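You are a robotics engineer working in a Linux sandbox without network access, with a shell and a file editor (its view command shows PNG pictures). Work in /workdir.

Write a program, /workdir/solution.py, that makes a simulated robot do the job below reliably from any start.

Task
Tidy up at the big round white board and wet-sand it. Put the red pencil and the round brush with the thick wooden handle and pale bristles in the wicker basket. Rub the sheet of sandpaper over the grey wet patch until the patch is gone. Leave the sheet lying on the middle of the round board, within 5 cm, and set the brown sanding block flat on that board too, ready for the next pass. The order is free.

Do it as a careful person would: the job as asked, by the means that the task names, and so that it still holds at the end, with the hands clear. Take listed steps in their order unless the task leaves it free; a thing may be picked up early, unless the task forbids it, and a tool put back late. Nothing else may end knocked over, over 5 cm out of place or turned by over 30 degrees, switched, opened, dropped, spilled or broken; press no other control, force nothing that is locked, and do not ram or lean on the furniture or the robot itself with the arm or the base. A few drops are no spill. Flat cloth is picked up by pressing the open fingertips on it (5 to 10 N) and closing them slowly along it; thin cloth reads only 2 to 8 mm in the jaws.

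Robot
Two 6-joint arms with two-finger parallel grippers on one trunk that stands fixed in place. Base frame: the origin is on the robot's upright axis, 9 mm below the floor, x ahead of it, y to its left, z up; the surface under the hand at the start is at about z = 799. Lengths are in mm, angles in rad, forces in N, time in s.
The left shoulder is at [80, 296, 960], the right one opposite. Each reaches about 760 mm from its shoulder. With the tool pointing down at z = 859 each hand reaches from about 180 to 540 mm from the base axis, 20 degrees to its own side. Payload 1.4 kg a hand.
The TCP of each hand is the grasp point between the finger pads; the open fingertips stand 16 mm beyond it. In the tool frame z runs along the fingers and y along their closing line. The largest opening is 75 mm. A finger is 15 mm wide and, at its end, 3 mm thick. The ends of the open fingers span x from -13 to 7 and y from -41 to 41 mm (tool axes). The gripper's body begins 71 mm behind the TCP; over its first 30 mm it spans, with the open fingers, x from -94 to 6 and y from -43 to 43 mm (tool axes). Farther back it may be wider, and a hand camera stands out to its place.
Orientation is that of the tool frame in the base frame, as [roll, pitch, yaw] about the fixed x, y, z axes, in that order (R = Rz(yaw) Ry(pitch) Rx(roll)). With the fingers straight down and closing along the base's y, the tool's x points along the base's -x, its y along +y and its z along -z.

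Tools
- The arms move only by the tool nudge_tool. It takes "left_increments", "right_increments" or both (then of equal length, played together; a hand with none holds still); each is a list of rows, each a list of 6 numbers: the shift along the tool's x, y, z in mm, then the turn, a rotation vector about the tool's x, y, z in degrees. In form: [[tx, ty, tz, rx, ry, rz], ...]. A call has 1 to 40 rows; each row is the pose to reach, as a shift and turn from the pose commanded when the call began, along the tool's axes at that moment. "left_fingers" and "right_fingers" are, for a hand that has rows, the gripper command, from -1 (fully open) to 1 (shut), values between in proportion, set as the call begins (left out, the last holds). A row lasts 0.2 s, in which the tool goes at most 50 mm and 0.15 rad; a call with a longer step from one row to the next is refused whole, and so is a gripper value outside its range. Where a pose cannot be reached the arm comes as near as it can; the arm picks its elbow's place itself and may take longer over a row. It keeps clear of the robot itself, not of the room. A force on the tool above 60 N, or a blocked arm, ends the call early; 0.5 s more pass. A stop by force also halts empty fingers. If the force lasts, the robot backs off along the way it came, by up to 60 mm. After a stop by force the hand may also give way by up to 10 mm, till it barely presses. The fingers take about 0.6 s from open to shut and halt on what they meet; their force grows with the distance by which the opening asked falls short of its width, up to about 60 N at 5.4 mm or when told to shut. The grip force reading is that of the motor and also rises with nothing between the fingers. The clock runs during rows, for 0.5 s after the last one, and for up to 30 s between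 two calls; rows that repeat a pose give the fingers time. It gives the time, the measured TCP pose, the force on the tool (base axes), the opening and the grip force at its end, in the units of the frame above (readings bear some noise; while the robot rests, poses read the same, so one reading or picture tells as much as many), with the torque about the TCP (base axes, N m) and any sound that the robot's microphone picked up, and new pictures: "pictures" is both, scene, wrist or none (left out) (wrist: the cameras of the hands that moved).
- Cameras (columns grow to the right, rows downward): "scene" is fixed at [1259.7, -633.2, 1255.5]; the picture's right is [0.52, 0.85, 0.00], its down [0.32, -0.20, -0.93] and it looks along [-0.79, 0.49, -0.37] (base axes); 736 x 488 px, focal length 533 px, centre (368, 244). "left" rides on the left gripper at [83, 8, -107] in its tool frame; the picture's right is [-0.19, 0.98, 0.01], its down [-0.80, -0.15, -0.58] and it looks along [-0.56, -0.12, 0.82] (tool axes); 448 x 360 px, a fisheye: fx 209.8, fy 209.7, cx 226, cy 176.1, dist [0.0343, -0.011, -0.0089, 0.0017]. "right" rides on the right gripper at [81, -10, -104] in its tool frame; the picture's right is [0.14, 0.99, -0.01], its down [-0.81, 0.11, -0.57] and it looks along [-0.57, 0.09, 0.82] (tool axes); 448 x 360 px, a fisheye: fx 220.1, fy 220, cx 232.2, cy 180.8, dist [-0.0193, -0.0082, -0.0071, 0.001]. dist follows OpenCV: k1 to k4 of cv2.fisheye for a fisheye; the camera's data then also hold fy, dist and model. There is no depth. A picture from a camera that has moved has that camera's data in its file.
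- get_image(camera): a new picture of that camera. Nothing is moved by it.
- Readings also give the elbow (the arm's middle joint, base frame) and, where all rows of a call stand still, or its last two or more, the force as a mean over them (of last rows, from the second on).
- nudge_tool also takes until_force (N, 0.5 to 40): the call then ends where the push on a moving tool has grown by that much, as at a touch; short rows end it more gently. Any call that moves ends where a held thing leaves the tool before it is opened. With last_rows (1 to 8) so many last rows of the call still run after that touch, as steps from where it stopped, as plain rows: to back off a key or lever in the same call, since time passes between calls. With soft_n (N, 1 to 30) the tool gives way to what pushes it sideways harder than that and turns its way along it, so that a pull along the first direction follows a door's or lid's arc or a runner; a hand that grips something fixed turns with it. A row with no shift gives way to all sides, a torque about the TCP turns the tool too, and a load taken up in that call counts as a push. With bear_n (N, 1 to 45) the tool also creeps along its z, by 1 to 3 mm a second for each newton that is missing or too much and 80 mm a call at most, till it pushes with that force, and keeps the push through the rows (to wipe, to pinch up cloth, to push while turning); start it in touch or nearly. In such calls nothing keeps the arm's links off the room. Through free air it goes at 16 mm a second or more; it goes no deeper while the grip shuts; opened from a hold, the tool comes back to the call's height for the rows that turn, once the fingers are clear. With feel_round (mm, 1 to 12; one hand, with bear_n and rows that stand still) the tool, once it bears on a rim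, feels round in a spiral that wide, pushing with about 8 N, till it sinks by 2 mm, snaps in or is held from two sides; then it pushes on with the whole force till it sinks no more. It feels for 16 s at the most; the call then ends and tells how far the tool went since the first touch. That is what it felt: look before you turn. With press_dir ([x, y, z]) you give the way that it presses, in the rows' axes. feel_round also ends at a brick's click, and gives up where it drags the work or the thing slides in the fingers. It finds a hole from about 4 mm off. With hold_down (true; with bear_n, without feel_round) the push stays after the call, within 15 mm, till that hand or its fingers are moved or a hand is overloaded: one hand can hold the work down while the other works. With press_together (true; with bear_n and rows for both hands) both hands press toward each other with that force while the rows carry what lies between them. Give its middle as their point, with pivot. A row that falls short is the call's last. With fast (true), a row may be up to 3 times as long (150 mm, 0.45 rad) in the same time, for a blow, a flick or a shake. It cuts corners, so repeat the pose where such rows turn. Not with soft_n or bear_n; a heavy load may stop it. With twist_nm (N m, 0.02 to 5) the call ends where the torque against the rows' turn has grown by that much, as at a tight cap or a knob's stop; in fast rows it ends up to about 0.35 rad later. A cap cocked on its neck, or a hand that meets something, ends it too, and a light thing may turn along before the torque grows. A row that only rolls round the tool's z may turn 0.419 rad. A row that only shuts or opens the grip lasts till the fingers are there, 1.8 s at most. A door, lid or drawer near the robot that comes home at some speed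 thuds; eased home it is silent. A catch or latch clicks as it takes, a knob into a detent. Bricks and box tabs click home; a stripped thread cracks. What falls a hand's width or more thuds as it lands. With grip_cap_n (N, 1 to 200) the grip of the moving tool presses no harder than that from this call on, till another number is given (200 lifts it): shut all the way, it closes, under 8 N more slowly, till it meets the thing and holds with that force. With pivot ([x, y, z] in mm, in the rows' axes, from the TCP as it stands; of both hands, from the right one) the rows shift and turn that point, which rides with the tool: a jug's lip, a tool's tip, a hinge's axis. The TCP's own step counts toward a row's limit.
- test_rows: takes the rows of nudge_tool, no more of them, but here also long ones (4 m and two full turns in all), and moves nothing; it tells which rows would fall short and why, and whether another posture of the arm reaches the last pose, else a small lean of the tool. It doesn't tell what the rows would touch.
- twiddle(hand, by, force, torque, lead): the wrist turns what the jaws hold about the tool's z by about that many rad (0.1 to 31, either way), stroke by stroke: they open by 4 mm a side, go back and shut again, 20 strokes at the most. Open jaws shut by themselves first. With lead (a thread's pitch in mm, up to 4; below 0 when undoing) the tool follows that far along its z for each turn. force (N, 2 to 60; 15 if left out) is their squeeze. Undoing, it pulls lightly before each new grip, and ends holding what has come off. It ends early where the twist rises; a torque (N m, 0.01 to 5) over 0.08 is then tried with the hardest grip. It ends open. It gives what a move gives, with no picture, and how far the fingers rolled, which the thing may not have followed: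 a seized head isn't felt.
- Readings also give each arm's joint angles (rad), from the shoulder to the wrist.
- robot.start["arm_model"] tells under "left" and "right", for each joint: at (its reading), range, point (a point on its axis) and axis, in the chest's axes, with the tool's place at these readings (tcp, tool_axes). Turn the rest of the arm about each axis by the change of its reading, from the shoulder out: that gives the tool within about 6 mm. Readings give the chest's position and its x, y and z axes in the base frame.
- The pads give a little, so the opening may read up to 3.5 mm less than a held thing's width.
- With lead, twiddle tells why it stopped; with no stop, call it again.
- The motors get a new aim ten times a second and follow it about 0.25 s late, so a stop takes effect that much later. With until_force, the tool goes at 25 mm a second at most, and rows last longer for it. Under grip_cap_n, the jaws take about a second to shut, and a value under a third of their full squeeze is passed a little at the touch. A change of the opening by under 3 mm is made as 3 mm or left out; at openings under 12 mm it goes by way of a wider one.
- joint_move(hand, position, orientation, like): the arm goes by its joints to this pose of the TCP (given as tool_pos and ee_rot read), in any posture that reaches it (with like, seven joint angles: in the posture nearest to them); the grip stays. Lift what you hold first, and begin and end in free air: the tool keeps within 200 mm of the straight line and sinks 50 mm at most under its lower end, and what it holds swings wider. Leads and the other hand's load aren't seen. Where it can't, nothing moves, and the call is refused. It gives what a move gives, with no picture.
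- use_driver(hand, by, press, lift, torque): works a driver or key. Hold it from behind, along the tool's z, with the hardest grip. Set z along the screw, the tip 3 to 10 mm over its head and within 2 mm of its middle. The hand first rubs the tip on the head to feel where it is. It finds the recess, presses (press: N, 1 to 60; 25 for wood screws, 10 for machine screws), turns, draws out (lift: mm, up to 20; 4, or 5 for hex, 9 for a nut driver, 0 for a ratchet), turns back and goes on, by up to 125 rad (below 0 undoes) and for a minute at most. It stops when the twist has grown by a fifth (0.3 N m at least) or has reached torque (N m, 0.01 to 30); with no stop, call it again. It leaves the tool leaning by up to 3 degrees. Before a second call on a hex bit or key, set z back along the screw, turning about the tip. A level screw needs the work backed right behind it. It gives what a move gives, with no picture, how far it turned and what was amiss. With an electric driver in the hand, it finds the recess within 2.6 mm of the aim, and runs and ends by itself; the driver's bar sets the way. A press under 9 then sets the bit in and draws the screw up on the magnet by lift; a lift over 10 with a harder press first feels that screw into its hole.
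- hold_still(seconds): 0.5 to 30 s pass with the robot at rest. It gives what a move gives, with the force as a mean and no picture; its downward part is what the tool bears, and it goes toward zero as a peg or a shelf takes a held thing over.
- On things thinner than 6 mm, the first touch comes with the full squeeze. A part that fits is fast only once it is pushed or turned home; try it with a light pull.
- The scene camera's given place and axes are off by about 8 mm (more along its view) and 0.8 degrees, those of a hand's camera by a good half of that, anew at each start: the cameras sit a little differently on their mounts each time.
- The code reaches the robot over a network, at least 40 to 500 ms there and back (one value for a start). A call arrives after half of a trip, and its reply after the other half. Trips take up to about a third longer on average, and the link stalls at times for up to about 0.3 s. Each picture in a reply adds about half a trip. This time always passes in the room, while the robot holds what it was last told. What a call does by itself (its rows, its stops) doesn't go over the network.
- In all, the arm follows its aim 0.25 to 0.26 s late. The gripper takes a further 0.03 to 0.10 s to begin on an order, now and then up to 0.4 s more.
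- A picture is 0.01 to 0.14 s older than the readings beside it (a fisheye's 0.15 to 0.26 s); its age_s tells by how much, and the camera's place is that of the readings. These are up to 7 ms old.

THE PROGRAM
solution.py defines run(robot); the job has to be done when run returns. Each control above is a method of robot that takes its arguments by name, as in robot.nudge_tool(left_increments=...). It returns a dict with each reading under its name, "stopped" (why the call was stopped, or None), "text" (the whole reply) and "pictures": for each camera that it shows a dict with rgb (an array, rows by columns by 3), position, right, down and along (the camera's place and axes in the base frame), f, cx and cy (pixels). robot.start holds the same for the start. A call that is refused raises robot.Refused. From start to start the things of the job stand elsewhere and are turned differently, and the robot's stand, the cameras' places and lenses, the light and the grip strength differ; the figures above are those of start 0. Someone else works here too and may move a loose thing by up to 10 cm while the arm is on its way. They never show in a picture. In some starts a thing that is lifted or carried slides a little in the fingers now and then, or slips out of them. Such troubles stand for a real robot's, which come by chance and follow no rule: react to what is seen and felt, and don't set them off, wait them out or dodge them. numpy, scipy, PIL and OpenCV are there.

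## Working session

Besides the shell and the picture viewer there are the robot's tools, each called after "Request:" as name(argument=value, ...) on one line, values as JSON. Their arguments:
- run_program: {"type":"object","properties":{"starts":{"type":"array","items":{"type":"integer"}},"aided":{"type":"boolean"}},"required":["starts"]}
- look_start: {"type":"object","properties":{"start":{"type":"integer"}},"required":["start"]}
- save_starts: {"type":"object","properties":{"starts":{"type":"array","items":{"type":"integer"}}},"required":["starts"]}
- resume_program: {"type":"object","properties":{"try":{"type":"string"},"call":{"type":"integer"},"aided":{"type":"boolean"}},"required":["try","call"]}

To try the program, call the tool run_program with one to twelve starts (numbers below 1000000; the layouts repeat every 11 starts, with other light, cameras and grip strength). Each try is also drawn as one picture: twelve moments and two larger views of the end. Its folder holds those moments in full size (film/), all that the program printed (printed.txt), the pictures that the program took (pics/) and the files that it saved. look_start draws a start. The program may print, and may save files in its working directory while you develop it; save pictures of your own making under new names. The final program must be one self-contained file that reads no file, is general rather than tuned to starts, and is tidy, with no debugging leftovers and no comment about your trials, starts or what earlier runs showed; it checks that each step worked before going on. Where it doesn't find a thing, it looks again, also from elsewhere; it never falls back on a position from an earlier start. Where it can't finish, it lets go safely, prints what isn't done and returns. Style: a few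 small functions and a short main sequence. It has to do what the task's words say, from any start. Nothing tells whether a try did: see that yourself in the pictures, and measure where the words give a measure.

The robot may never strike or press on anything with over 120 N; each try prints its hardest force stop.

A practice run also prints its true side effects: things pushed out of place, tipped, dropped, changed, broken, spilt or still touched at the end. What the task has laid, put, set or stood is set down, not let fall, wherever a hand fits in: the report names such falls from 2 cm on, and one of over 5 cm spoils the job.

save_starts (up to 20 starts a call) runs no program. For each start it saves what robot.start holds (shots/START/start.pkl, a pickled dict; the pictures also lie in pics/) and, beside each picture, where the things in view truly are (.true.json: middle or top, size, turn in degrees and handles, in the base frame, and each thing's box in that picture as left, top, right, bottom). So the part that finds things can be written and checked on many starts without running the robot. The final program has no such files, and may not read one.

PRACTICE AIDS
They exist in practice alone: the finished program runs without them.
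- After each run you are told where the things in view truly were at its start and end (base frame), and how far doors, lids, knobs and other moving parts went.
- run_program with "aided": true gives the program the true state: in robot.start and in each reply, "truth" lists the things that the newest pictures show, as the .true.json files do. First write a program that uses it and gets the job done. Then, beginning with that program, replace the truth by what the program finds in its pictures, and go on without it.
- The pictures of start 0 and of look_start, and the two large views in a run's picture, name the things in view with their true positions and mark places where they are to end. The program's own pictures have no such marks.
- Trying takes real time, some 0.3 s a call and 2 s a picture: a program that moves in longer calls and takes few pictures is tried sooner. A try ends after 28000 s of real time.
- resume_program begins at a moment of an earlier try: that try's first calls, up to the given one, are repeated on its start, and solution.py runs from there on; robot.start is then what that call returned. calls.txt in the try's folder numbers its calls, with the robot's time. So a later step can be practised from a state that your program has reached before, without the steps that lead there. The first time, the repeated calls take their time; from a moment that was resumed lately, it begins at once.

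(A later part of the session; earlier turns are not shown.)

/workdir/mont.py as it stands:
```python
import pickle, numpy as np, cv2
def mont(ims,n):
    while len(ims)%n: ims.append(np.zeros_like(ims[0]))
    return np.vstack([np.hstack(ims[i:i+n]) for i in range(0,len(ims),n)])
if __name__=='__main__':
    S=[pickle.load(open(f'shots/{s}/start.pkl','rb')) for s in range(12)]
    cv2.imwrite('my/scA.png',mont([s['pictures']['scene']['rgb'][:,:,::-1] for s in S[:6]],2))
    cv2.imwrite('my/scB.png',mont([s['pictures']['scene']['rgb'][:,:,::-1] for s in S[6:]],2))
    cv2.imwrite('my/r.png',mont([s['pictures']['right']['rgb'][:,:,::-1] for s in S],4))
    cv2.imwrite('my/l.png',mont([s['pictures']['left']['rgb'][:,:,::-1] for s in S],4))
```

View /workdir/my/scA.png

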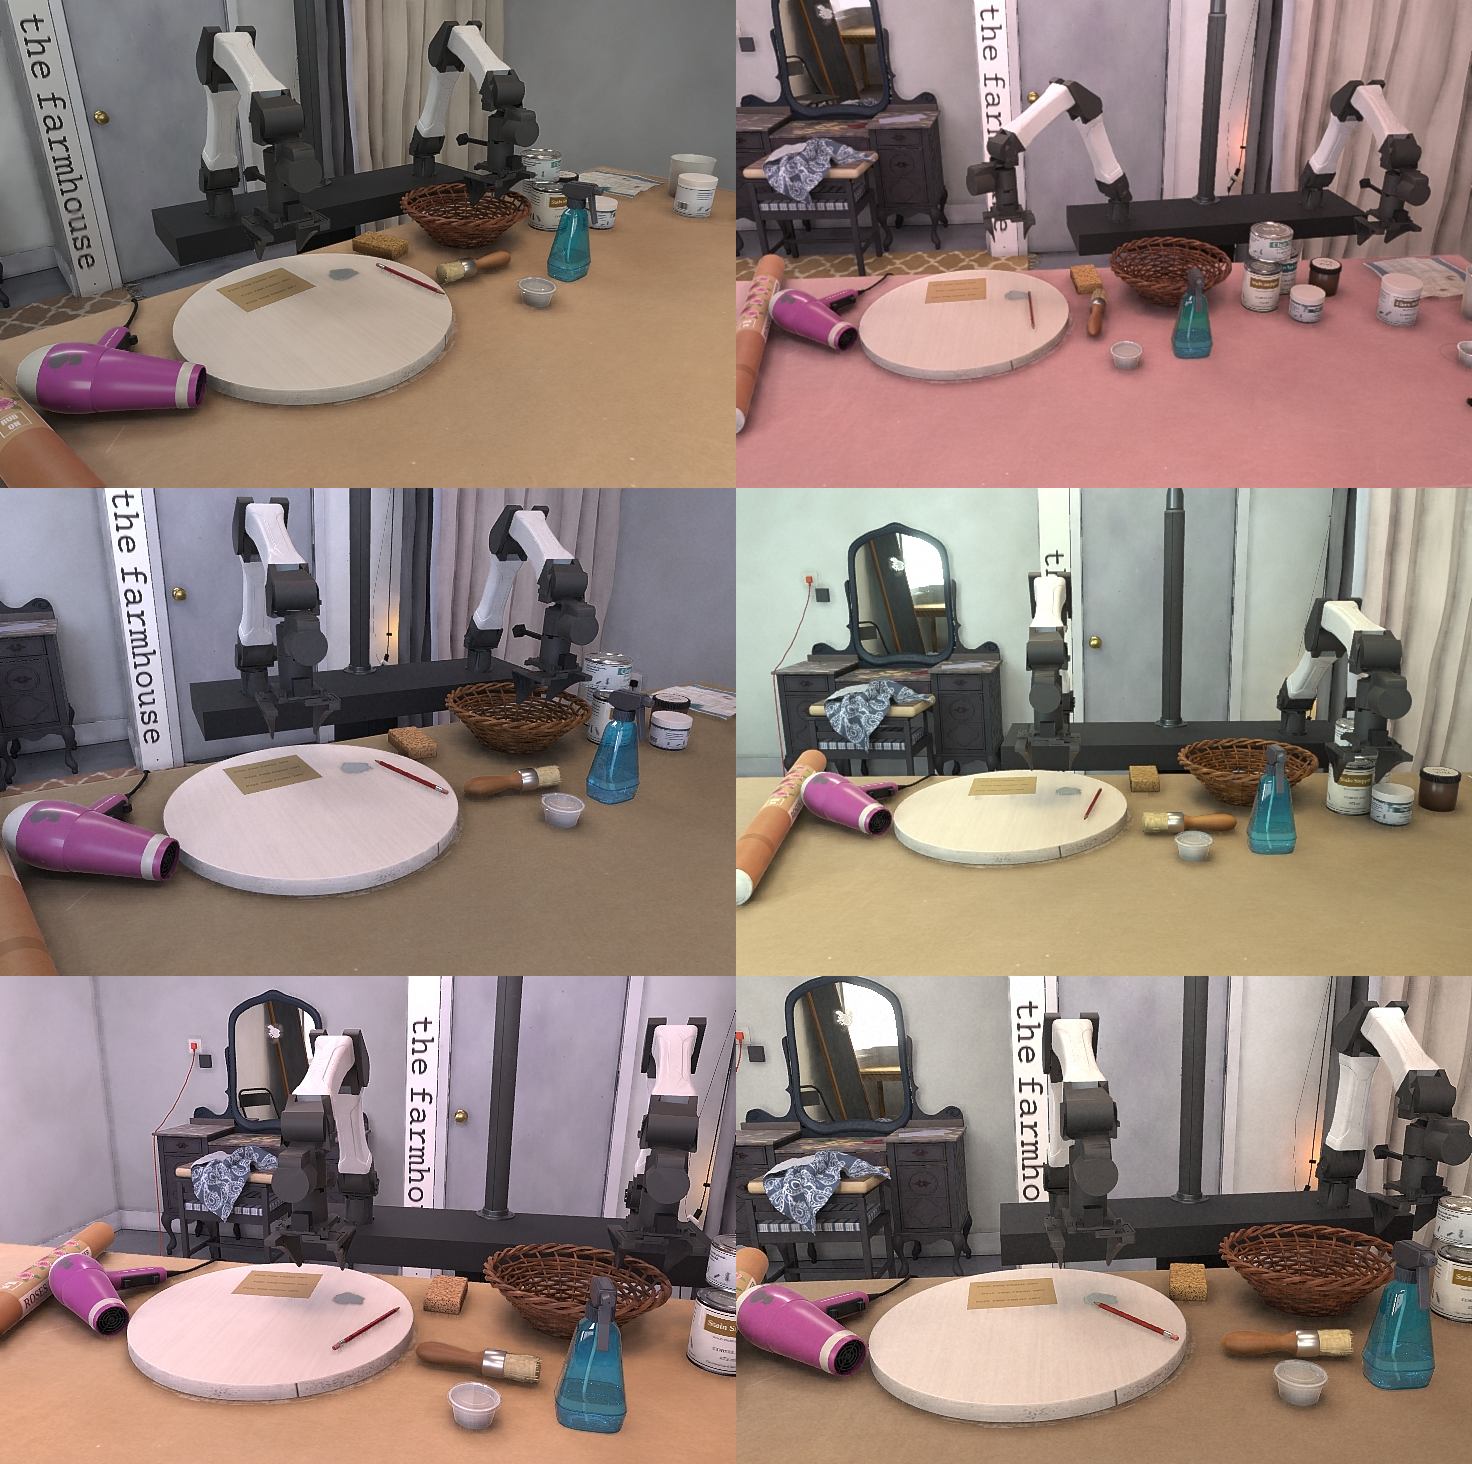

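View /workdir/my/scB.png

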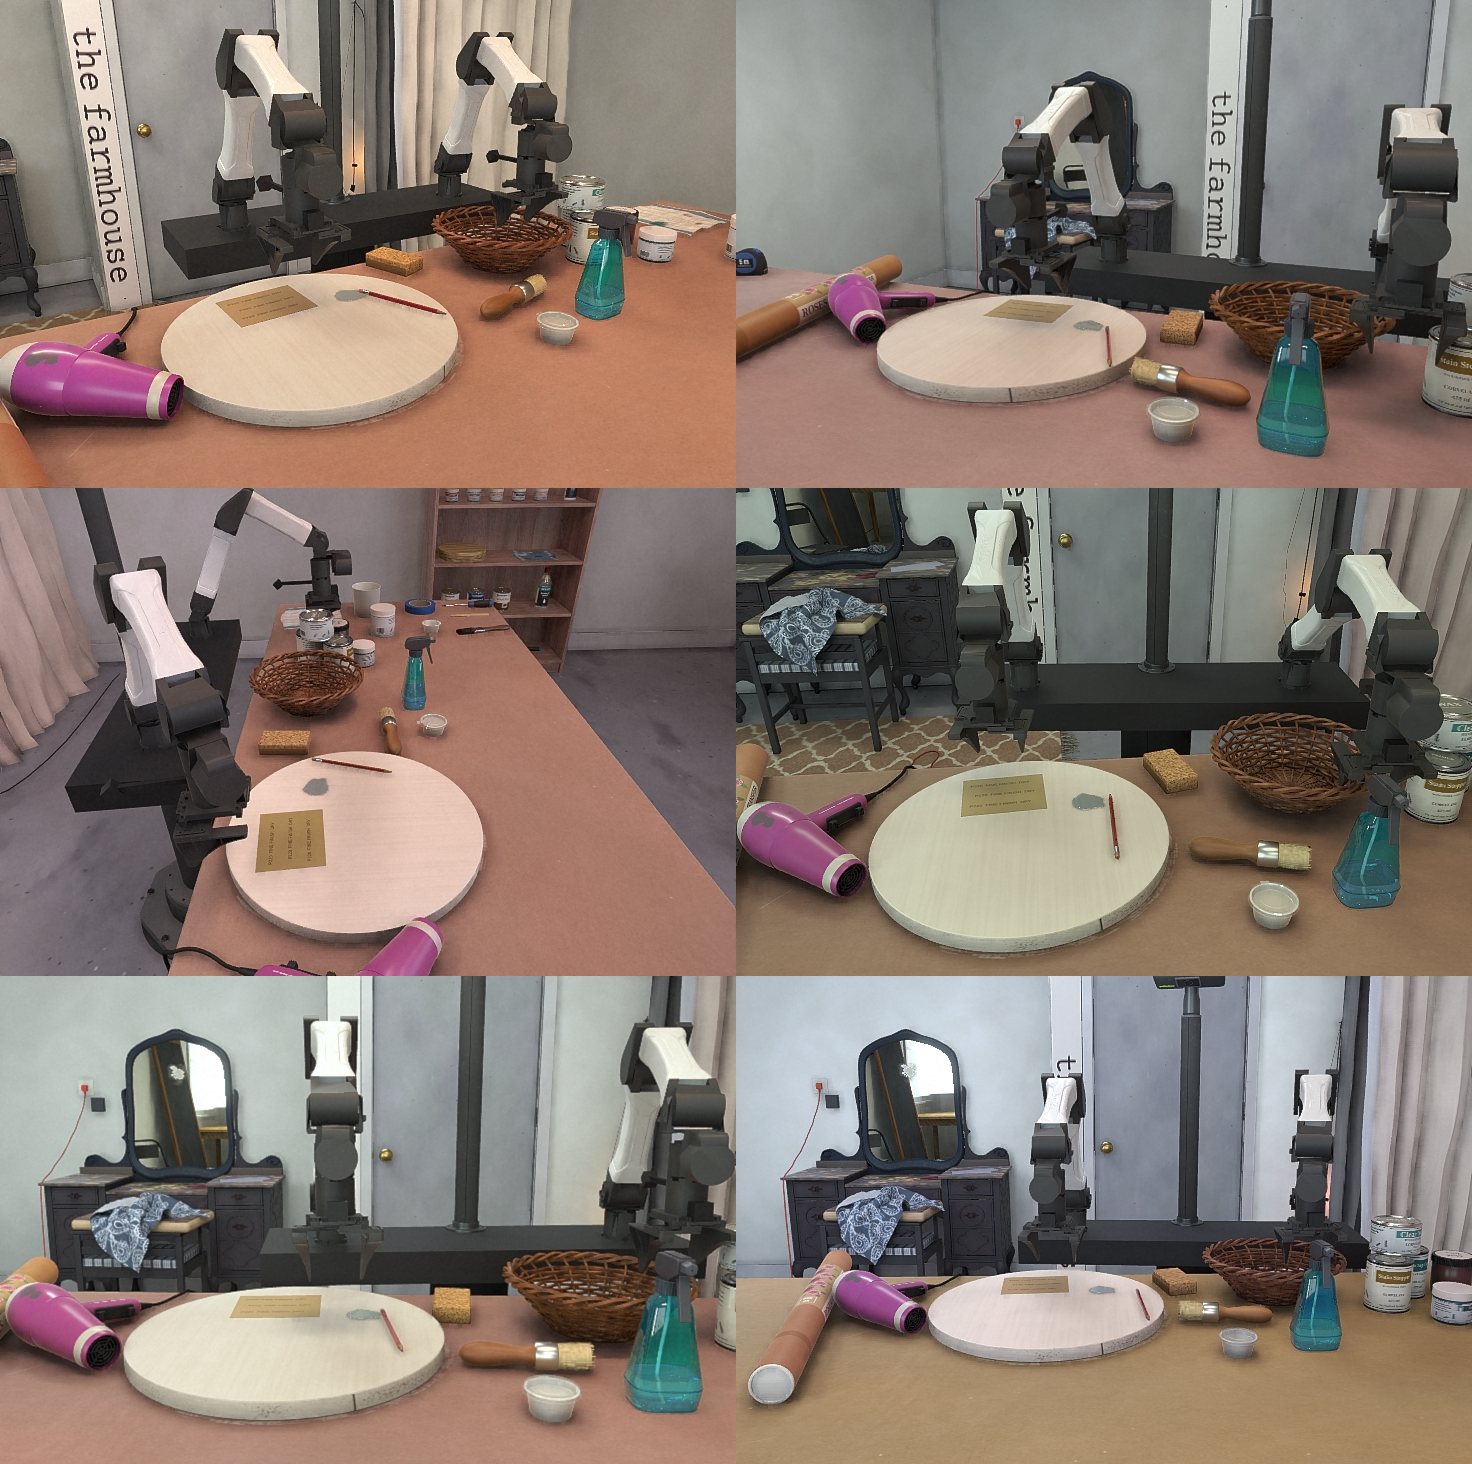

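View /workdir/my/r.png

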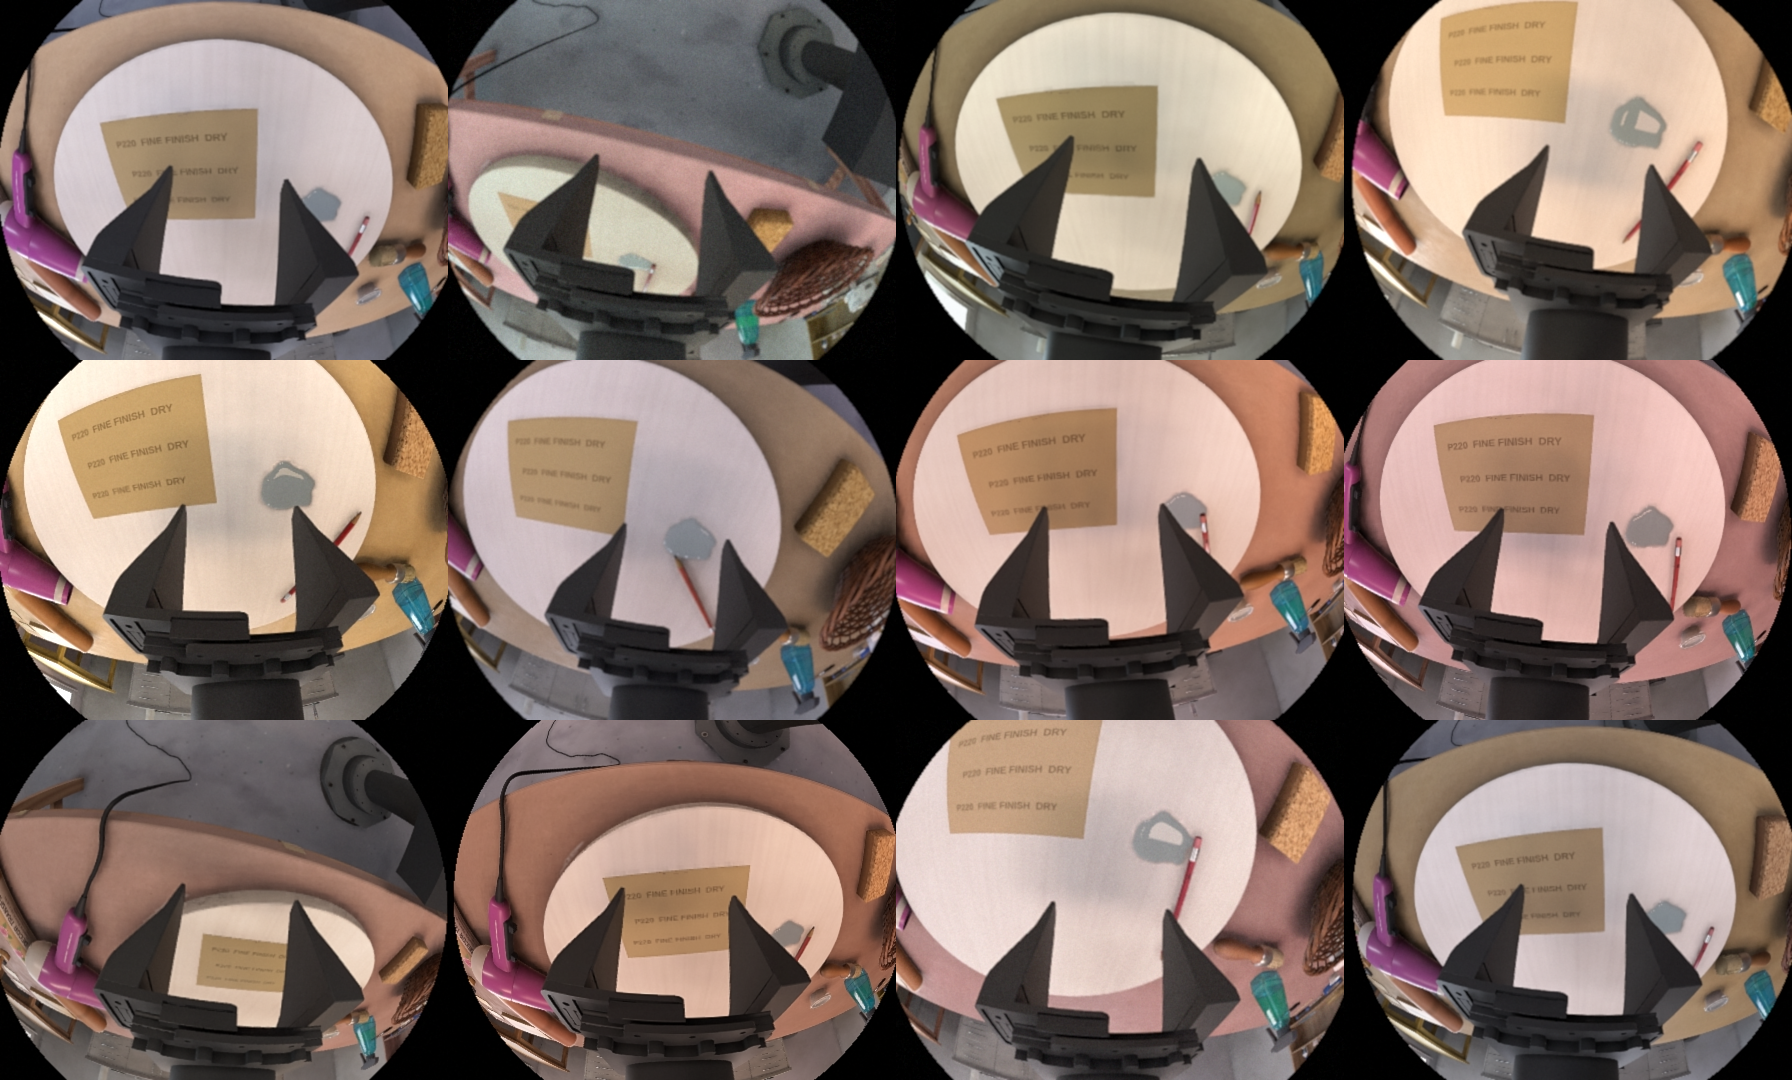

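View /workdir/my/l.png

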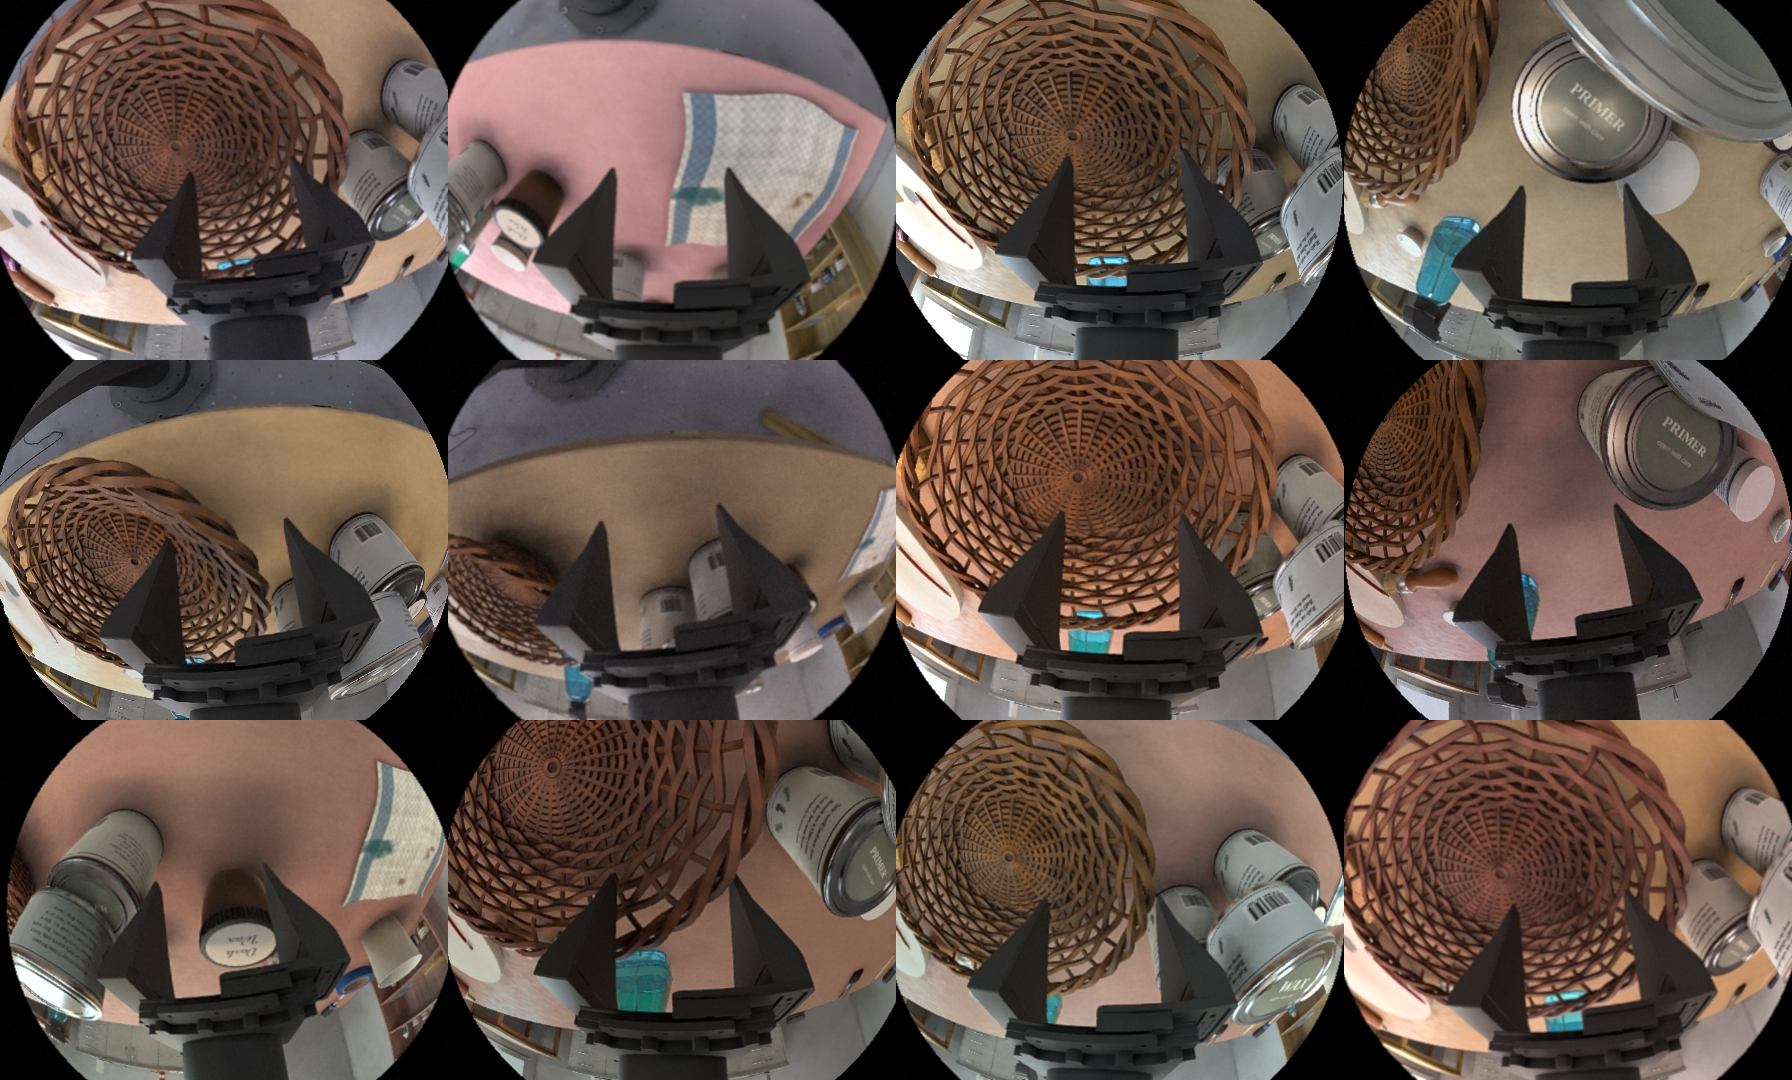

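```bash
cd /workdir && cat > cam.py <<'E'
import numpy as np, cv2, json, pickle
from scipy.spatial.transform import Rotation as Rot
class Cam:
    def __init__(s,p):
        s.rgb=p.get('rgb'); s.p=np.array(p['position'],float)
        R=np.array([p['right'],p['down'],p['along']],float).T
        u,_,v=np.linalg.svd(R); s.R=u@v
        s.f=np.array([p['f'],p.get('fy',p['f'])]); s.c=np.array([p['cx'],p['cy']]); s.k=p.get('dist')
    def proj(s,X):
        q=(np.asarray(X,float)-s.p)@s.R
        if s.k is None: return q[...,:2]/q[...,2:]*s.f+s.c
        r=np.hypot(q[...,0],q[...,1])+1e-9; t=np.arctan2(r,q[...,2]); t2=t*t
        d=t*(1+t2*(s.k[0]+t2*(s.k[1]+t2*(s.k[2]+t2*s.k[3]))))
        return q[...,:2]*(d/r)[...,None]*s.f+s.c
    def rays(s,uv):
        m=(np.asarray(uv,float)-s.c)/s.f
        if s.k is None:
            q=np.concatenate([m,np.ones_like(m[...,:1])],-1)
        else:
            d=np.linalg.norm(m,axis=-1)+1e-9; t=d.copy()
            for _ in range(8):
                t2=t*t; t=d/(1+t2*(s.k[0]+t2*(s.k[1]+t2*(s.k[2]+t2*s.k[3]))))
            q=np.concatenate([m*(np.sin(t)/d)[...,None],np.cos(t)[...,None]],-1)
        q=q/np.linalg.norm(q,axis=-1,keepdims=True)
        return q@s.R.T
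    def hit(s,uv,z):
        d=s.rays(uv); return s.p+d*((z-s.p[2])/d[...,2])[...,None]
def load(s):
    T={}
    for c in ('scene','left','right'):
        for t in json.load(open(f'shots/{s}/pics/000_{c}.true.json'))['things']: T[t['name']]=t
    return pickle.load(open(f'shots/{s}/start.pkl','rb')),T
E
cat > ov.py <<'E'
from cam import *
from mont import mont
ims=[]
for s in [0,2,3,4,5,6,7,10]:
    st,T=load(s); c=Cam(st['pictures']['right']); im=c.rgb[:,:,::-1].copy()
    b=T['round board']; a=np.linspace(0,2*np.pi,200)
    P=np.c_[b['centre'][0]+228.5*np.cos(a),b['centre'][1]+228.5*np.sin(a),a*0+b['foot_top_z'][1]]
    for u in c.proj(P): cv2.circle(im,tuple(int(x) for x in u),1,(0,255,0),-1)
    for u in c.proj(T['220-grit sandpaper']['corners']): cv2.circle(im,tuple(int(x) for x in u),2,(0,0,255),-1)
    R=Rot.from_euler('xyz',st['right_ee_rot']).as_matrix(); p=np.array(st['right_tool_pos'])
    for u in c.proj(np.array([[x,y,16] for x in(-13,7) for y in (-37.5,37.5)])@R.T+p): cv2.circle(im,tuple(int(x) for x in u),1,(0,255,255),-1)
    print(s,((c.p-p)@R).round(1),(R.T@c.R).T.round(2).tolist(),c.f,c.c)
    ims.append(im)
cv2.imwrite('my/a.png',mont(ims,4))
E
python3 ov.py; pip list 2>/dev/null | head -40; free -g
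```

```text
0 [  82.   -10.1 -103.7] [[0.14, 0.99, -0.01], [-0.81, 0.11, -0.57], [-0.57, 0.09, 0.82]] [220.1 220. ] [232.2 180.8]
2 [  85.8   -3.7 -106.1] [[0.14, 0.99, 0.09], [-0.77, 0.17, -0.61], [-0.62, 0.02, 0.79]] [230.2 230.1] [230.5 170.5]
3 [  81.2  -11.4 -105.9] [[0.15, 0.98, 0.1], [-0.78, 0.18, -0.6], [-0.6, 0.01, 0.8]] [209.  208.8] [232.2 178.5]
4 [  80.1  -14.7 -105.2] [[0.02, 1.0, -0.01], [-0.77, 0.0, -0.64], [-0.64, 0.02, 0.77]] [202.5 202.4] [225.9 177.6]
5 [ 79.5 -12.1 -99.5] [[0.16, 0.99, 0.04], [-0.79, 0.16, -0.6], [-0.6, 0.06, 0.8]] [207.8 207.6] [222.8 183.1]
6 [  84.    -3.4 -103.1] [[0.06, 0.99, -0.11], [-0.74, -0.03, -0.67], [-0.67, 0.13, 0.74]] [225.  224.9] [230. 174.]
7 [  89.6   -4.7 -106.3] [[0.12, 0.99, 0.03], [-0.77, 0.11, -0.63], [-0.63, 0.05, 0.77]] [216.5 216.4] [216.1 172.9]
10 [  86.   -11.4 -102.8] [[0.12, 0.99, -0.05], [-0.83, 0.07, -0.56], [-0.55, 0.11, 0.83]] [228.8 228.6] [224.2 186.9]
               total        used        free      shared  buff/cache   available
Mem:               3           0           3           0           0           3
Swap:              0           0           0
```

View /workdir/my/a.png

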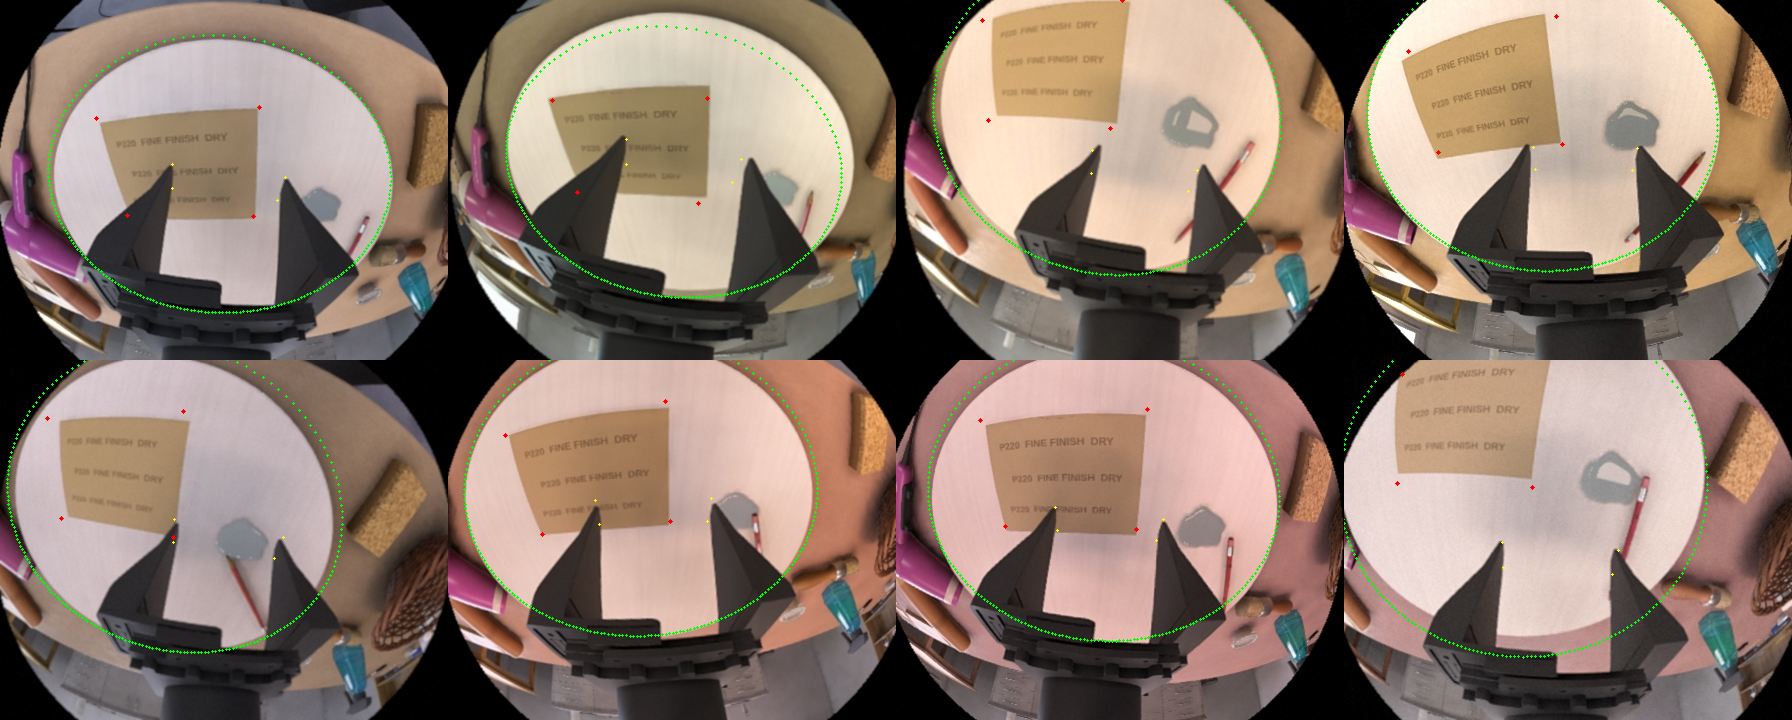

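```bash
cd /workdir && cat > lib0.py <<'E'
import numpy as np, pickle
from scipy.spatial.transform import Rotation as Rot
np.set_printoptions(precision=1, suppress=True, linewidth=200)
DOWN=np.diag([-1.,1,-1])
def rz(a): return Rot.from_rotvec([0,0,a]).as_matrix()
class Arm:
    def __init__(s,robot):
        s.robot=robot; s.r=robot.start; s.cp,s.cR=s.pose(); s.log=[]
        s.T={t['name']:t for t in robot.start.get('truth',[])}
    def pose(s):
        return np.array(s.r['right_tool_pos']),Rot.from_euler('xyz',s.r['right_ee_rot']).as_matrix()
    def rec(s,r,tag):
        s.r=r; p,R=s.pose()
        for t in r.get('truth',[]) or []: s.T[t['name']]=t
        print(tag,'t%.1f'%r['t'],'p',p,'err',p-s.cp,np.degrees(Rot.from_matrix(R@s.cR.T).as_rotvec()),'F',r['right_contact_force'],'w',r['right_width'],r['stopped'] or '')
        s.log.append(dict(r,tag=tag,cp=s.cp.copy(),cR=s.cR.copy()))
        return r
    def go(s,p,R=None,step=30,tag='go',hold=0,**kw):
        R=s.cR if R is None else R
        pts=np.atleast_2d(np.array(p,float)); w=Rot.from_matrix(s.cR.T@R).as_rotvec(); rows=[]; a=s.cp
        for k,p in enumerate(pts):
            n=int(max(1,np.ceil(np.linalg.norm(p-a)/step),np.ceil(np.linalg.norm(w)/.12) if k==0 else 0))
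            for i in range(1,n+1):
                rows.append([*(s.cR.T@(a+(p-a)*i/n-s.cp)),*np.degrees(w*(i/n if k==0 else 1))])
            a=p
        rows+= [rows[-1]]*hold
        r=s.robot.nudge_tool(right_increments=[[float(x) for x in q] for q in rows],**kw)
        s.cp,s.cR=a,R
        return s.rec(r,tag)
    def save(s): pickle.dump(s.log,open('log.pkl','wb'))
E
cat lib0.py > solution.py; cat >> solution.py <<'E'
def run(robot):
    a=Arm(robot); print(type(robot.start['truth']), list(a.T))
    c=np.array(a.T['220-grit sandpaper']['centre']); z=824
    a.go([380,-300,1000],pictures='wrist'); print(a.r['text'])
    a.go([c[0],c[1],z+50],pictures='wrist')
    for h in (30,24,20,16,12,8,4,0,-4):
        a.go([c[0],c[1],z+h],step=5,tag='h%d'%h,hold=2)
    a.go([c[0],c[1]+50,z-4],step=8,pictures='both'); print(a.T['220-grit sandpaper'])
    a.go([c[0]+30,c[1]+100,z-4],step=8,pictures='both'); print(a.T['220-grit sandpaper'])
    a.go([c[0]+30,c[1]+100,z+60],step=10,pictures='both'); print(a.T['220-grit sandpaper'])
    c=np.array(a.T['220-grit sandpaper']['centre'])
    a.go([c[0],c[1],z+35],step=10)
    a.go([c[0],c[1],z-10],step=3,until_force=5,tag='until'); print(a.r['text'])
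    a.cp=a.pose()[0]
    a.go(a.cp,hold=8,bear_n=10,tag='bear'); print(a.r['text'])
    a.go(a.cp+[0,-60,0],step=8,bear_n=10,tag='bear',pictures='both'); print(a.r['text']); print(a.T['220-grit sandpaper'])
    a.go(a.cp,hold=2)
    a.go(a.cp+[0,0,100],pictures='both'); print(a.T['220-grit sandpaper'])
    a.save()
E
```

```text
(no output)
```

Request:
run_program(starts=[0], aided=true)

```text
start 0: the program ran to its end; ended at 32 s after 20 calls; force stops 0; side effects: none; picture: runs/002_start0/film.png
truly, at the start (base frame, mm): pencil middle [544.0, -111.0, 828.0], turned 9.0 degrees; wicker basket middle [392.0, 159.0, 845.0], turned 98.0 degrees; round wax brush middle [556.0, 47.0, 818.0], turned -92.0 degrees; 220-grit sandpaper middle [426.0, -341.0, 825.0], its own corners [[494.0, -402.0, 824.0], [472.0, -263.0, 824.0], [358.0, -281.0, 824.0], [380.0, -420.0, 824.0]], 100% lying open; round board middle [535.0, -298.0, 811.0], turned 95.0 degrees; sanding block middle [352.0, -46.0, 814.0], turned -160.0 degrees; wood primer tin lid middle [449.0, 380.0, 899.0], turned 53.0 degrees; wood primer tin middle [449.0, 380.0, 848.0], turned 53.0 degrees; wax tin middle [385.0, 408.0, 931.0], turned 87.0 degrees; wax tin lid middle [385.0, 408.0, 964.0], turned 87.0 degrees; top coat tin lid middle [360.0, 442.0, 899.0], turned 75.0 degrees; top coat tin middle [360.0, 442.0, 848.0], turned 75.0 degrees; spray bottle middle [661.0, 190.0, 875.0], turned 95.0 degrees; teal paint jar lid middle [518.0, 478.0, 855.0], turned 108.0 degrees; spray head middle [670.0, 191.0, 962.0], turned 95.0 degrees; teal paint jar middle [518.0, 478.0, 829.0], turned 108.0 degrees
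truly, at the end (base frame, mm): pencil middle [544.0, -111.0, 828.0], turned 9.0 degrees; wicker basket middle [392.0, 159.0, 845.0], turned 98.0 degrees; round wax brush middle [556.0, 47.0, 818.0], turned -92.0 degrees; 220-grit sandpaper middle [445.0, -304.0, 824.0], its own corners [[516.0, -361.0, 824.0], [487.0, -224.0, 824.0], [375.0, -247.0, 824.0], [403.0, -385.0, 824.0]], 100% lying open; round board middle [535.0, -298.0, 811.0], turned 95.0 degrees; sanding block middle [352.0, -46.0, 814.0], turned -160.0 degrees; wood primer tin lid middle [449.0, 380.0, 899.0], turned 53.0 degrees; wood primer tin middle [449.0, 380.0, 848.0], turned 53.0 degrees; wax tin middle [385.0, 408.0, 931.0], turned 87.0 degrees; wax tin lid middle [385.0, 408.0, 964.0], turned 87.0 degrees; top coat tin lid middle [360.0, 442.0, 899.0], turned 75.0 degrees; top coat tin middle [360.0, 442.0, 848.0], turned 75.0 degrees; spray bottle middle [661.0, 190.0, 875.0], turned 95.0 degrees; dryer heat switch middle [466.0, -576.0, 819.0], slid to 14.0 (shut 0.0, open 14.0); teal paint jar lid middle [518.0, 478.0, 855.0], turned 108.0 degrees; spray head middle [670.0, 191.0, 962.0], turned 95.0 degrees
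truly, parts that move: dryer heat switch slides from 0 (shut) to 14 (open) mm: 14 at the start, 14 to 14 on the way, 14 at the end; dryer speed switch slides from 0 (shut) to 14 (open) mm: 0 at the start, 0 to 0 on the way, 0 at the end
, 0.004, -3.14]
left_contact_force: [0.0, -0.2, 0.0]
left_mean force: [-0.11, 0.17, -0.01]
left_ft_torque: [-0.02, 0.01, 0.01]
left_width: 75.0
left_gripper_force: 0.0
left_joint angles: [0.202, 0.459, 0.0, 1.635, 1.045, 1.578, 0.204]
left_elbow: [194.0, 273.1, 1197.0]
right_tool_pos: [450.4, -258.5, 839.9]
right_ee_rot: [3.135, 0.017, -3.138]
right_contact_force: [1.6, 1.0, 6.8]
right_mean force: [1.19, 0.46, 4.96]
right_ft_torque: [0.18, 0.04, -0.04]
right_width: 74.9
right_gripper_force: 0.0
right_joint angles: [0.094, 0.712, 0.0, 1.417, 0.993, 1.566, 0.091]
right_elbow: [252.0, -282.0, 1160.1]
right joints allow a turn about the tool's z of: [1.92, -2.094]
chest position: [0.1, 0.0, 960.0]
chest axes: [[1.0, 0.0, 0.0001], [0.0, 1.0, 0.0], [-0.0001, 0.0, 1.0]]
bear t28.9 p [ 451.1 -303.6  840.2] err [  4.2  15.4 -11.4] [ 1.6 -1.2 -0.2] F [5.4, 4.8, 11.2] w 74.6 
t: 28.9
left_tool_pos: [388.2, 224.8, 885.8]
left_ee_rot: [3.136, 0.004, -3.14]
left_contact_force: [-0.6, -0.1, -0.2]
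left_ft_torque: [0.04, -0.03, -0.03]
left_width: 75.0
left_gripper_force: 0.0
left_joint angles: [0.202, 0.459, 0.0, 1.635, 1.045, 1.578, 0.204]
left_elbow: [194.0, 272.0, 1197.0]
right_tool_pos: [451.1, -303.6, 840.2]
right_ee_rot: [3.108, 0.025, -3.14]
right_contact_force: [5.4, 4.8, 11.2]
right_ft_torque: [-0.42, 0.14, -0.07]
right_width: 74.6
right_gripper_force: 0.1
right_joint angles: [-0.021, 0.7, 0.0, 1.436, 0.981, 1.538, -0.023]
right_elbow: [250.0, -304.0, 1162.1]
right joints allow a turn about the tool's z of: [2.094, -2.094]
chest position: [0.1, 0.2, 960.0]
chest axes: [[1.0, 0.0, 0.0002], [0.0, 1.0, -0.0002], [-0.0002, 0.0002, 1.0]]
{'name': '220-grit sandpaper', 'centre': [446.0, -301.0, 824.0], 'corners': [[375.0, -245.0, 824.0], [405.0, -382.0, 824.0], [517.0, -357.0, 824.0], [488.0, -220.0, 824.0]], 'top_z': 825.0, 'own_corners': [[517.0, -357.0, 824.0], [488.0, -220.0, 824.0], [375.0, -245.0, 824.0], [405.0, -382.0, 824.0]], 'lies_open': 1.0}
go t30.2 p [ 451.  -303.6  840.2] err [  4.1  15.4 -11.4] [ 1.6 -1.2 -0.2] F [3.9, 4.3, 11.2] w 74.6 
go t31.7 p [ 445.  -316.4  908.6] err [ -1.9   2.6 -43. ] [ 0.6  1.  -0.2] F [-1.7, 0.7, -1.9] w 75.0 
{'name': '220-grit sandpaper', 'centre': [445.0, -304.0, 824.0], 'corners': [[375.0, -247.0, 824.0], [403.0, -385.0, 824.0], [516.0, -361.0, 824.0], [487.0, -224.0, 824.0]], 'top_z': 825.0, 'own_corners': [[516.0, -361.0, 824.0], [487.0, -224.0, 824.0], [375.0, -247.0, 824.0], [403.0, -385.0, 824.0]], 'lies_open': 1.0}
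```

```bash
cd /workdir && ls runs runs/002_start0 runs/002_start0/*/; grep -v '^left_\|^chest\|^right_[cfwgje]' runs/002_start0/printed.txt | cut -c1-220 | head -50; head -c 600 runs/002_start0/calls.txt
```

```text
runs:
002_start0

runs/002_start0:
calls.txt
film
film.png
log.pkl
pics
printed.txt
solution.py

runs/002_start0/film/:
00_0s.png
01_6s.png
02_12s.png
03_12s.png
04_17s.png
05_19s.png
06_21s.png
07_27s.png
08_29s.png
09_29s.png
10_32s.png
11_32s.png

runs/002_start0/pics/:
000_left.json
000_left.png
000_right.json
000_right.png
000_scene.json
000_scene.png
001_right.json
001_right.png
002_right.json
002_right.png
014_right.json
014_right.png
014_scene.json
014_scene.png
015_right.json
015_right.png
015_scene.json
015_scene.png
016_right.json
016_right.png
016_scene.json
016_scene.png
021_right.json
021_right.png
021_scene.json
021_scene.png
023_right.json
023_right.png
023_scene.json
023_scene.png
<class 'list'> ['pencil', 'wicker basket', 'round wax brush', '220-grit sandpaper', 'round board', 'sanding block', 'wood primer tin lid', 'wood primer tin', 'wax tin', 'wax tin lid', 'top coat tin lid', 'top coat tin', 
go t1.4 p [ 379.6 -299.8  994.5] err [-0.4  0.2 -5.5] [-0.   0.9 -0.1] F [-4.0, -0.1, -3.7] w 75.0 
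t: 1.4
right_tool_pos: [379.6, -299.8, 994.5]
right joints allow a turn about the tool's z of: [2.094, -2.094]
go t3.1 p [ 429.5 -339.5  876.8] err [3.5 1.5 2.8] [-0.2 -0.7 -0.1] F [-0.9, 1.0, 1.8] w 75.0 
h30 t4.9 p [ 429.1 -340.2  859. ] err [3.1 0.8 5. ] [-0.2 -0.7 -0. ] F [0.0, 0.8, 2.4] w 75.0 
h24 t6.3 p [ 428.  -340.2  853.3] err [2.  0.8 5.3] [-0.2 -0.7 -0. ] F [-0.5, 0.4, 2.0] w 75.0 
h20 t7.6 p [ 427.9 -340.1  847.7] err [1.9 0.9 3.7] [-0.2 -0.6 -0. ] F [0.3, 1.1, 0.8] w 75.0 
h16 t8.8 p [ 428.  -340.1  844.1] err [2.  0.9 4.1] [-0.2 -0.7 -0. ] F [0.0, 0.2, 1.5] w 75.0 
h12 t10.0 p [ 428.  -340.   840.6] err [2.  1.  4.6] [-0.2 -0.7 -0. ] F [-0.1, 0.5, 3.2] w 75.0 
h8 t11.2 p [ 428.2 -340.   840.4] err [2.2 1.  8.4] [-0.2 -0.7 -0. ] F [1.5, 0.9, 3.8] w 75.0 
h4 t12.4 p [ 428.3 -340.   840.2] err [ 2.3  1.  12.2] [-0.2 -0.7 -0. ] F [1.5, -0.4, 5.2] w 74.9 
h0 t13.7 p [ 428.3 -340.   839.7] err [ 2.3  1.  15.7] [-0.2 -0.7 -0. ] F [2.3, 0.3, 7.4] w 74.9 
h-4 t14.9 p [ 428.3 -340.1  839.4] err [ 2.3  0.9 19.4] [-0.1 -0.7 -0. ] F [0.9, 0.1, 8.4] w 75.0 
go t16.9 p [ 428.6 -302.4  840.2] err [  2.6 -11.4  20.2] [-0.9 -0.9  0.2] F [2.9, -4.2, 11.7] w 74.6 
{'name': '220-grit sandpaper', 'centre': [427.0, -308.0, 825.0], 'corners': [[359.0, -248.0, 824.0], [381.0, -386.0, 824.0], [494.0, -369.0, 824.0], [472.0, -230.0, 824.0]], 'top_z': 825.0, 'own_corners': [[494.0, -369.0
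go t19.2 p [ 444.3 -257.1  841.2] err [-11.7 -16.1  21.2] [-1.8  2.   0.5] F [-5.6, -4.3, 7.2] w 74.6 
{'name': '220-grit sandpaper', 'centre': [444.0, -265.0, 825.0], 'corners': [[373.0, -210.0, 824.0], [403.0, -346.0, 824.0], [515.0, -321.0, 824.0], [485.0, -185.0, 824.0]], 'top_z': 825.0, 'own_corners': [[515.0, -321.0
go t21.4 p [ 453.5 -242.9  876.4] err [-2.5 -1.9 -7.6] [-0.7  1.2  0.2] F [-4.5, -0.4, -2.2] w 75.0 
{'name': '220-grit sandpaper', 'centre': [446.0, -260.0, 825.0], 'corners': [[375.0, -204.0, 824.0], [405.0, -341.0, 824.0], [517.0, -316.0, 824.0], [487.0, -180.0, 824.0]], 'top_z': 825.0, 'own_corners': [[517.0, -316.0
go t22.9 p [ 445.9 -259.3  853.4] err [-0.1  0.7 -5.6] [-0.7  0.9 -0.1] F [0.7, 0.5, -1.3] w 75.0 
until t24.2 p [ 446.9 -259.   851.6] err [ 0.9  1.  37.6] [-0.5  0.4 -0.1] F [3.3, 1.2, 0.1] w 75.0 stopped in row 3 (right hand): the force on the tool changed by as much as was asked; the commanded pose now lies on the
t: 24.2
right_tool_pos: [446.9, -259.0, 851.6]
right joints allow a turn about the tool's z of: [1.92, -2.094]
stopped in row 3 (right hand): the force on the tool changed by as much as was asked; the commanded pose now lies on the row's line, as far along as the tool got
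bear t26.6 p [ 450.4 -258.5  839.9] err [  3.5   0.5 -11.7] [ 0.  -0.7 -0.1] F [1.6, 1.0, 6.8] w 74.9 
t: 26.6
right_tool_pos: [450.4, -258.5, 839.9]
right_mean force: [1.19, 0.46, 4.96]
right joints allow a turn about the tool's z of: [1.92, -2.094]
bear t28.9 p [ 451.1 -303.6  840.2] err [  4.2  15.4 -11.4] [ 1.6 -1.2 -0.2] F [5.4, 4.8, 11.2] w 74.6 
t: 28.9
right_tool_pos: [451.1, -303.6, 840.2]
right joints allow a turn about the tool's z of: [2.094, -2.094]
{'name': '220-grit sandpaper', 'centre': [446.0, -301.0, 824.0], 'corners': [[375.0, -245.0, 824.0], [405.0, -382.0, 824.0], [517.0, -357.0, 824.0], [488.0, -220.0, 824.0]], 'top_z': 825.0, 'own_corners': [[517.0, -357.0
go t30.2 p [ 451.  -303.6  840.2] err [  4.1  15.4 -11.4] [ 1.6 -1.2 -0.2] F [3.9, 4.3, 11.2] w 74.6 
go t31.7 p [ 445.  -316.4  908.6] err [ -1.9   2.6 -43. ] [ 0.6  1.  -0.2] F [-1.7, 0.7, -1.9] w 75.0 
{'name': '220-grit sandpaper', 'centre': [445.0, -304.0, 824.0], 'corners': [[375.0, -247.0, 824.0], [403.0, -385.0, 824.0], [516.0, -361.0, 824.0], [487.0, -224.0, 824.0]], 'top_z': 825.0, 'own_corners': [[516.0, -361.0
1 1.4 s nudge_tool
2 3.1 s nudge_tool
3 4.9 s nudge_tool
4 6.3 s nudge_tool
5 7.6 s nudge_tool
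6 8.8 s nudge_tool
7 10.0 s nudge_tool
8 11.2 s nudge_tool
9 12.4 s nudge_tool
10 13.7 s nudge_tool
11 14.9 s nudge_tool
12 16.9 s nudge_tool
13 19.2 s nudge_tool
14 21.4 s nudge_tool
15 22.9 s nudge_tool
16 24.2 s nudge_tool
17 26.6 s nudge_tool
18 28.9 s nudge_tool
19 30.2 s nudge_tool
20 31.7 s nudge_tool
```

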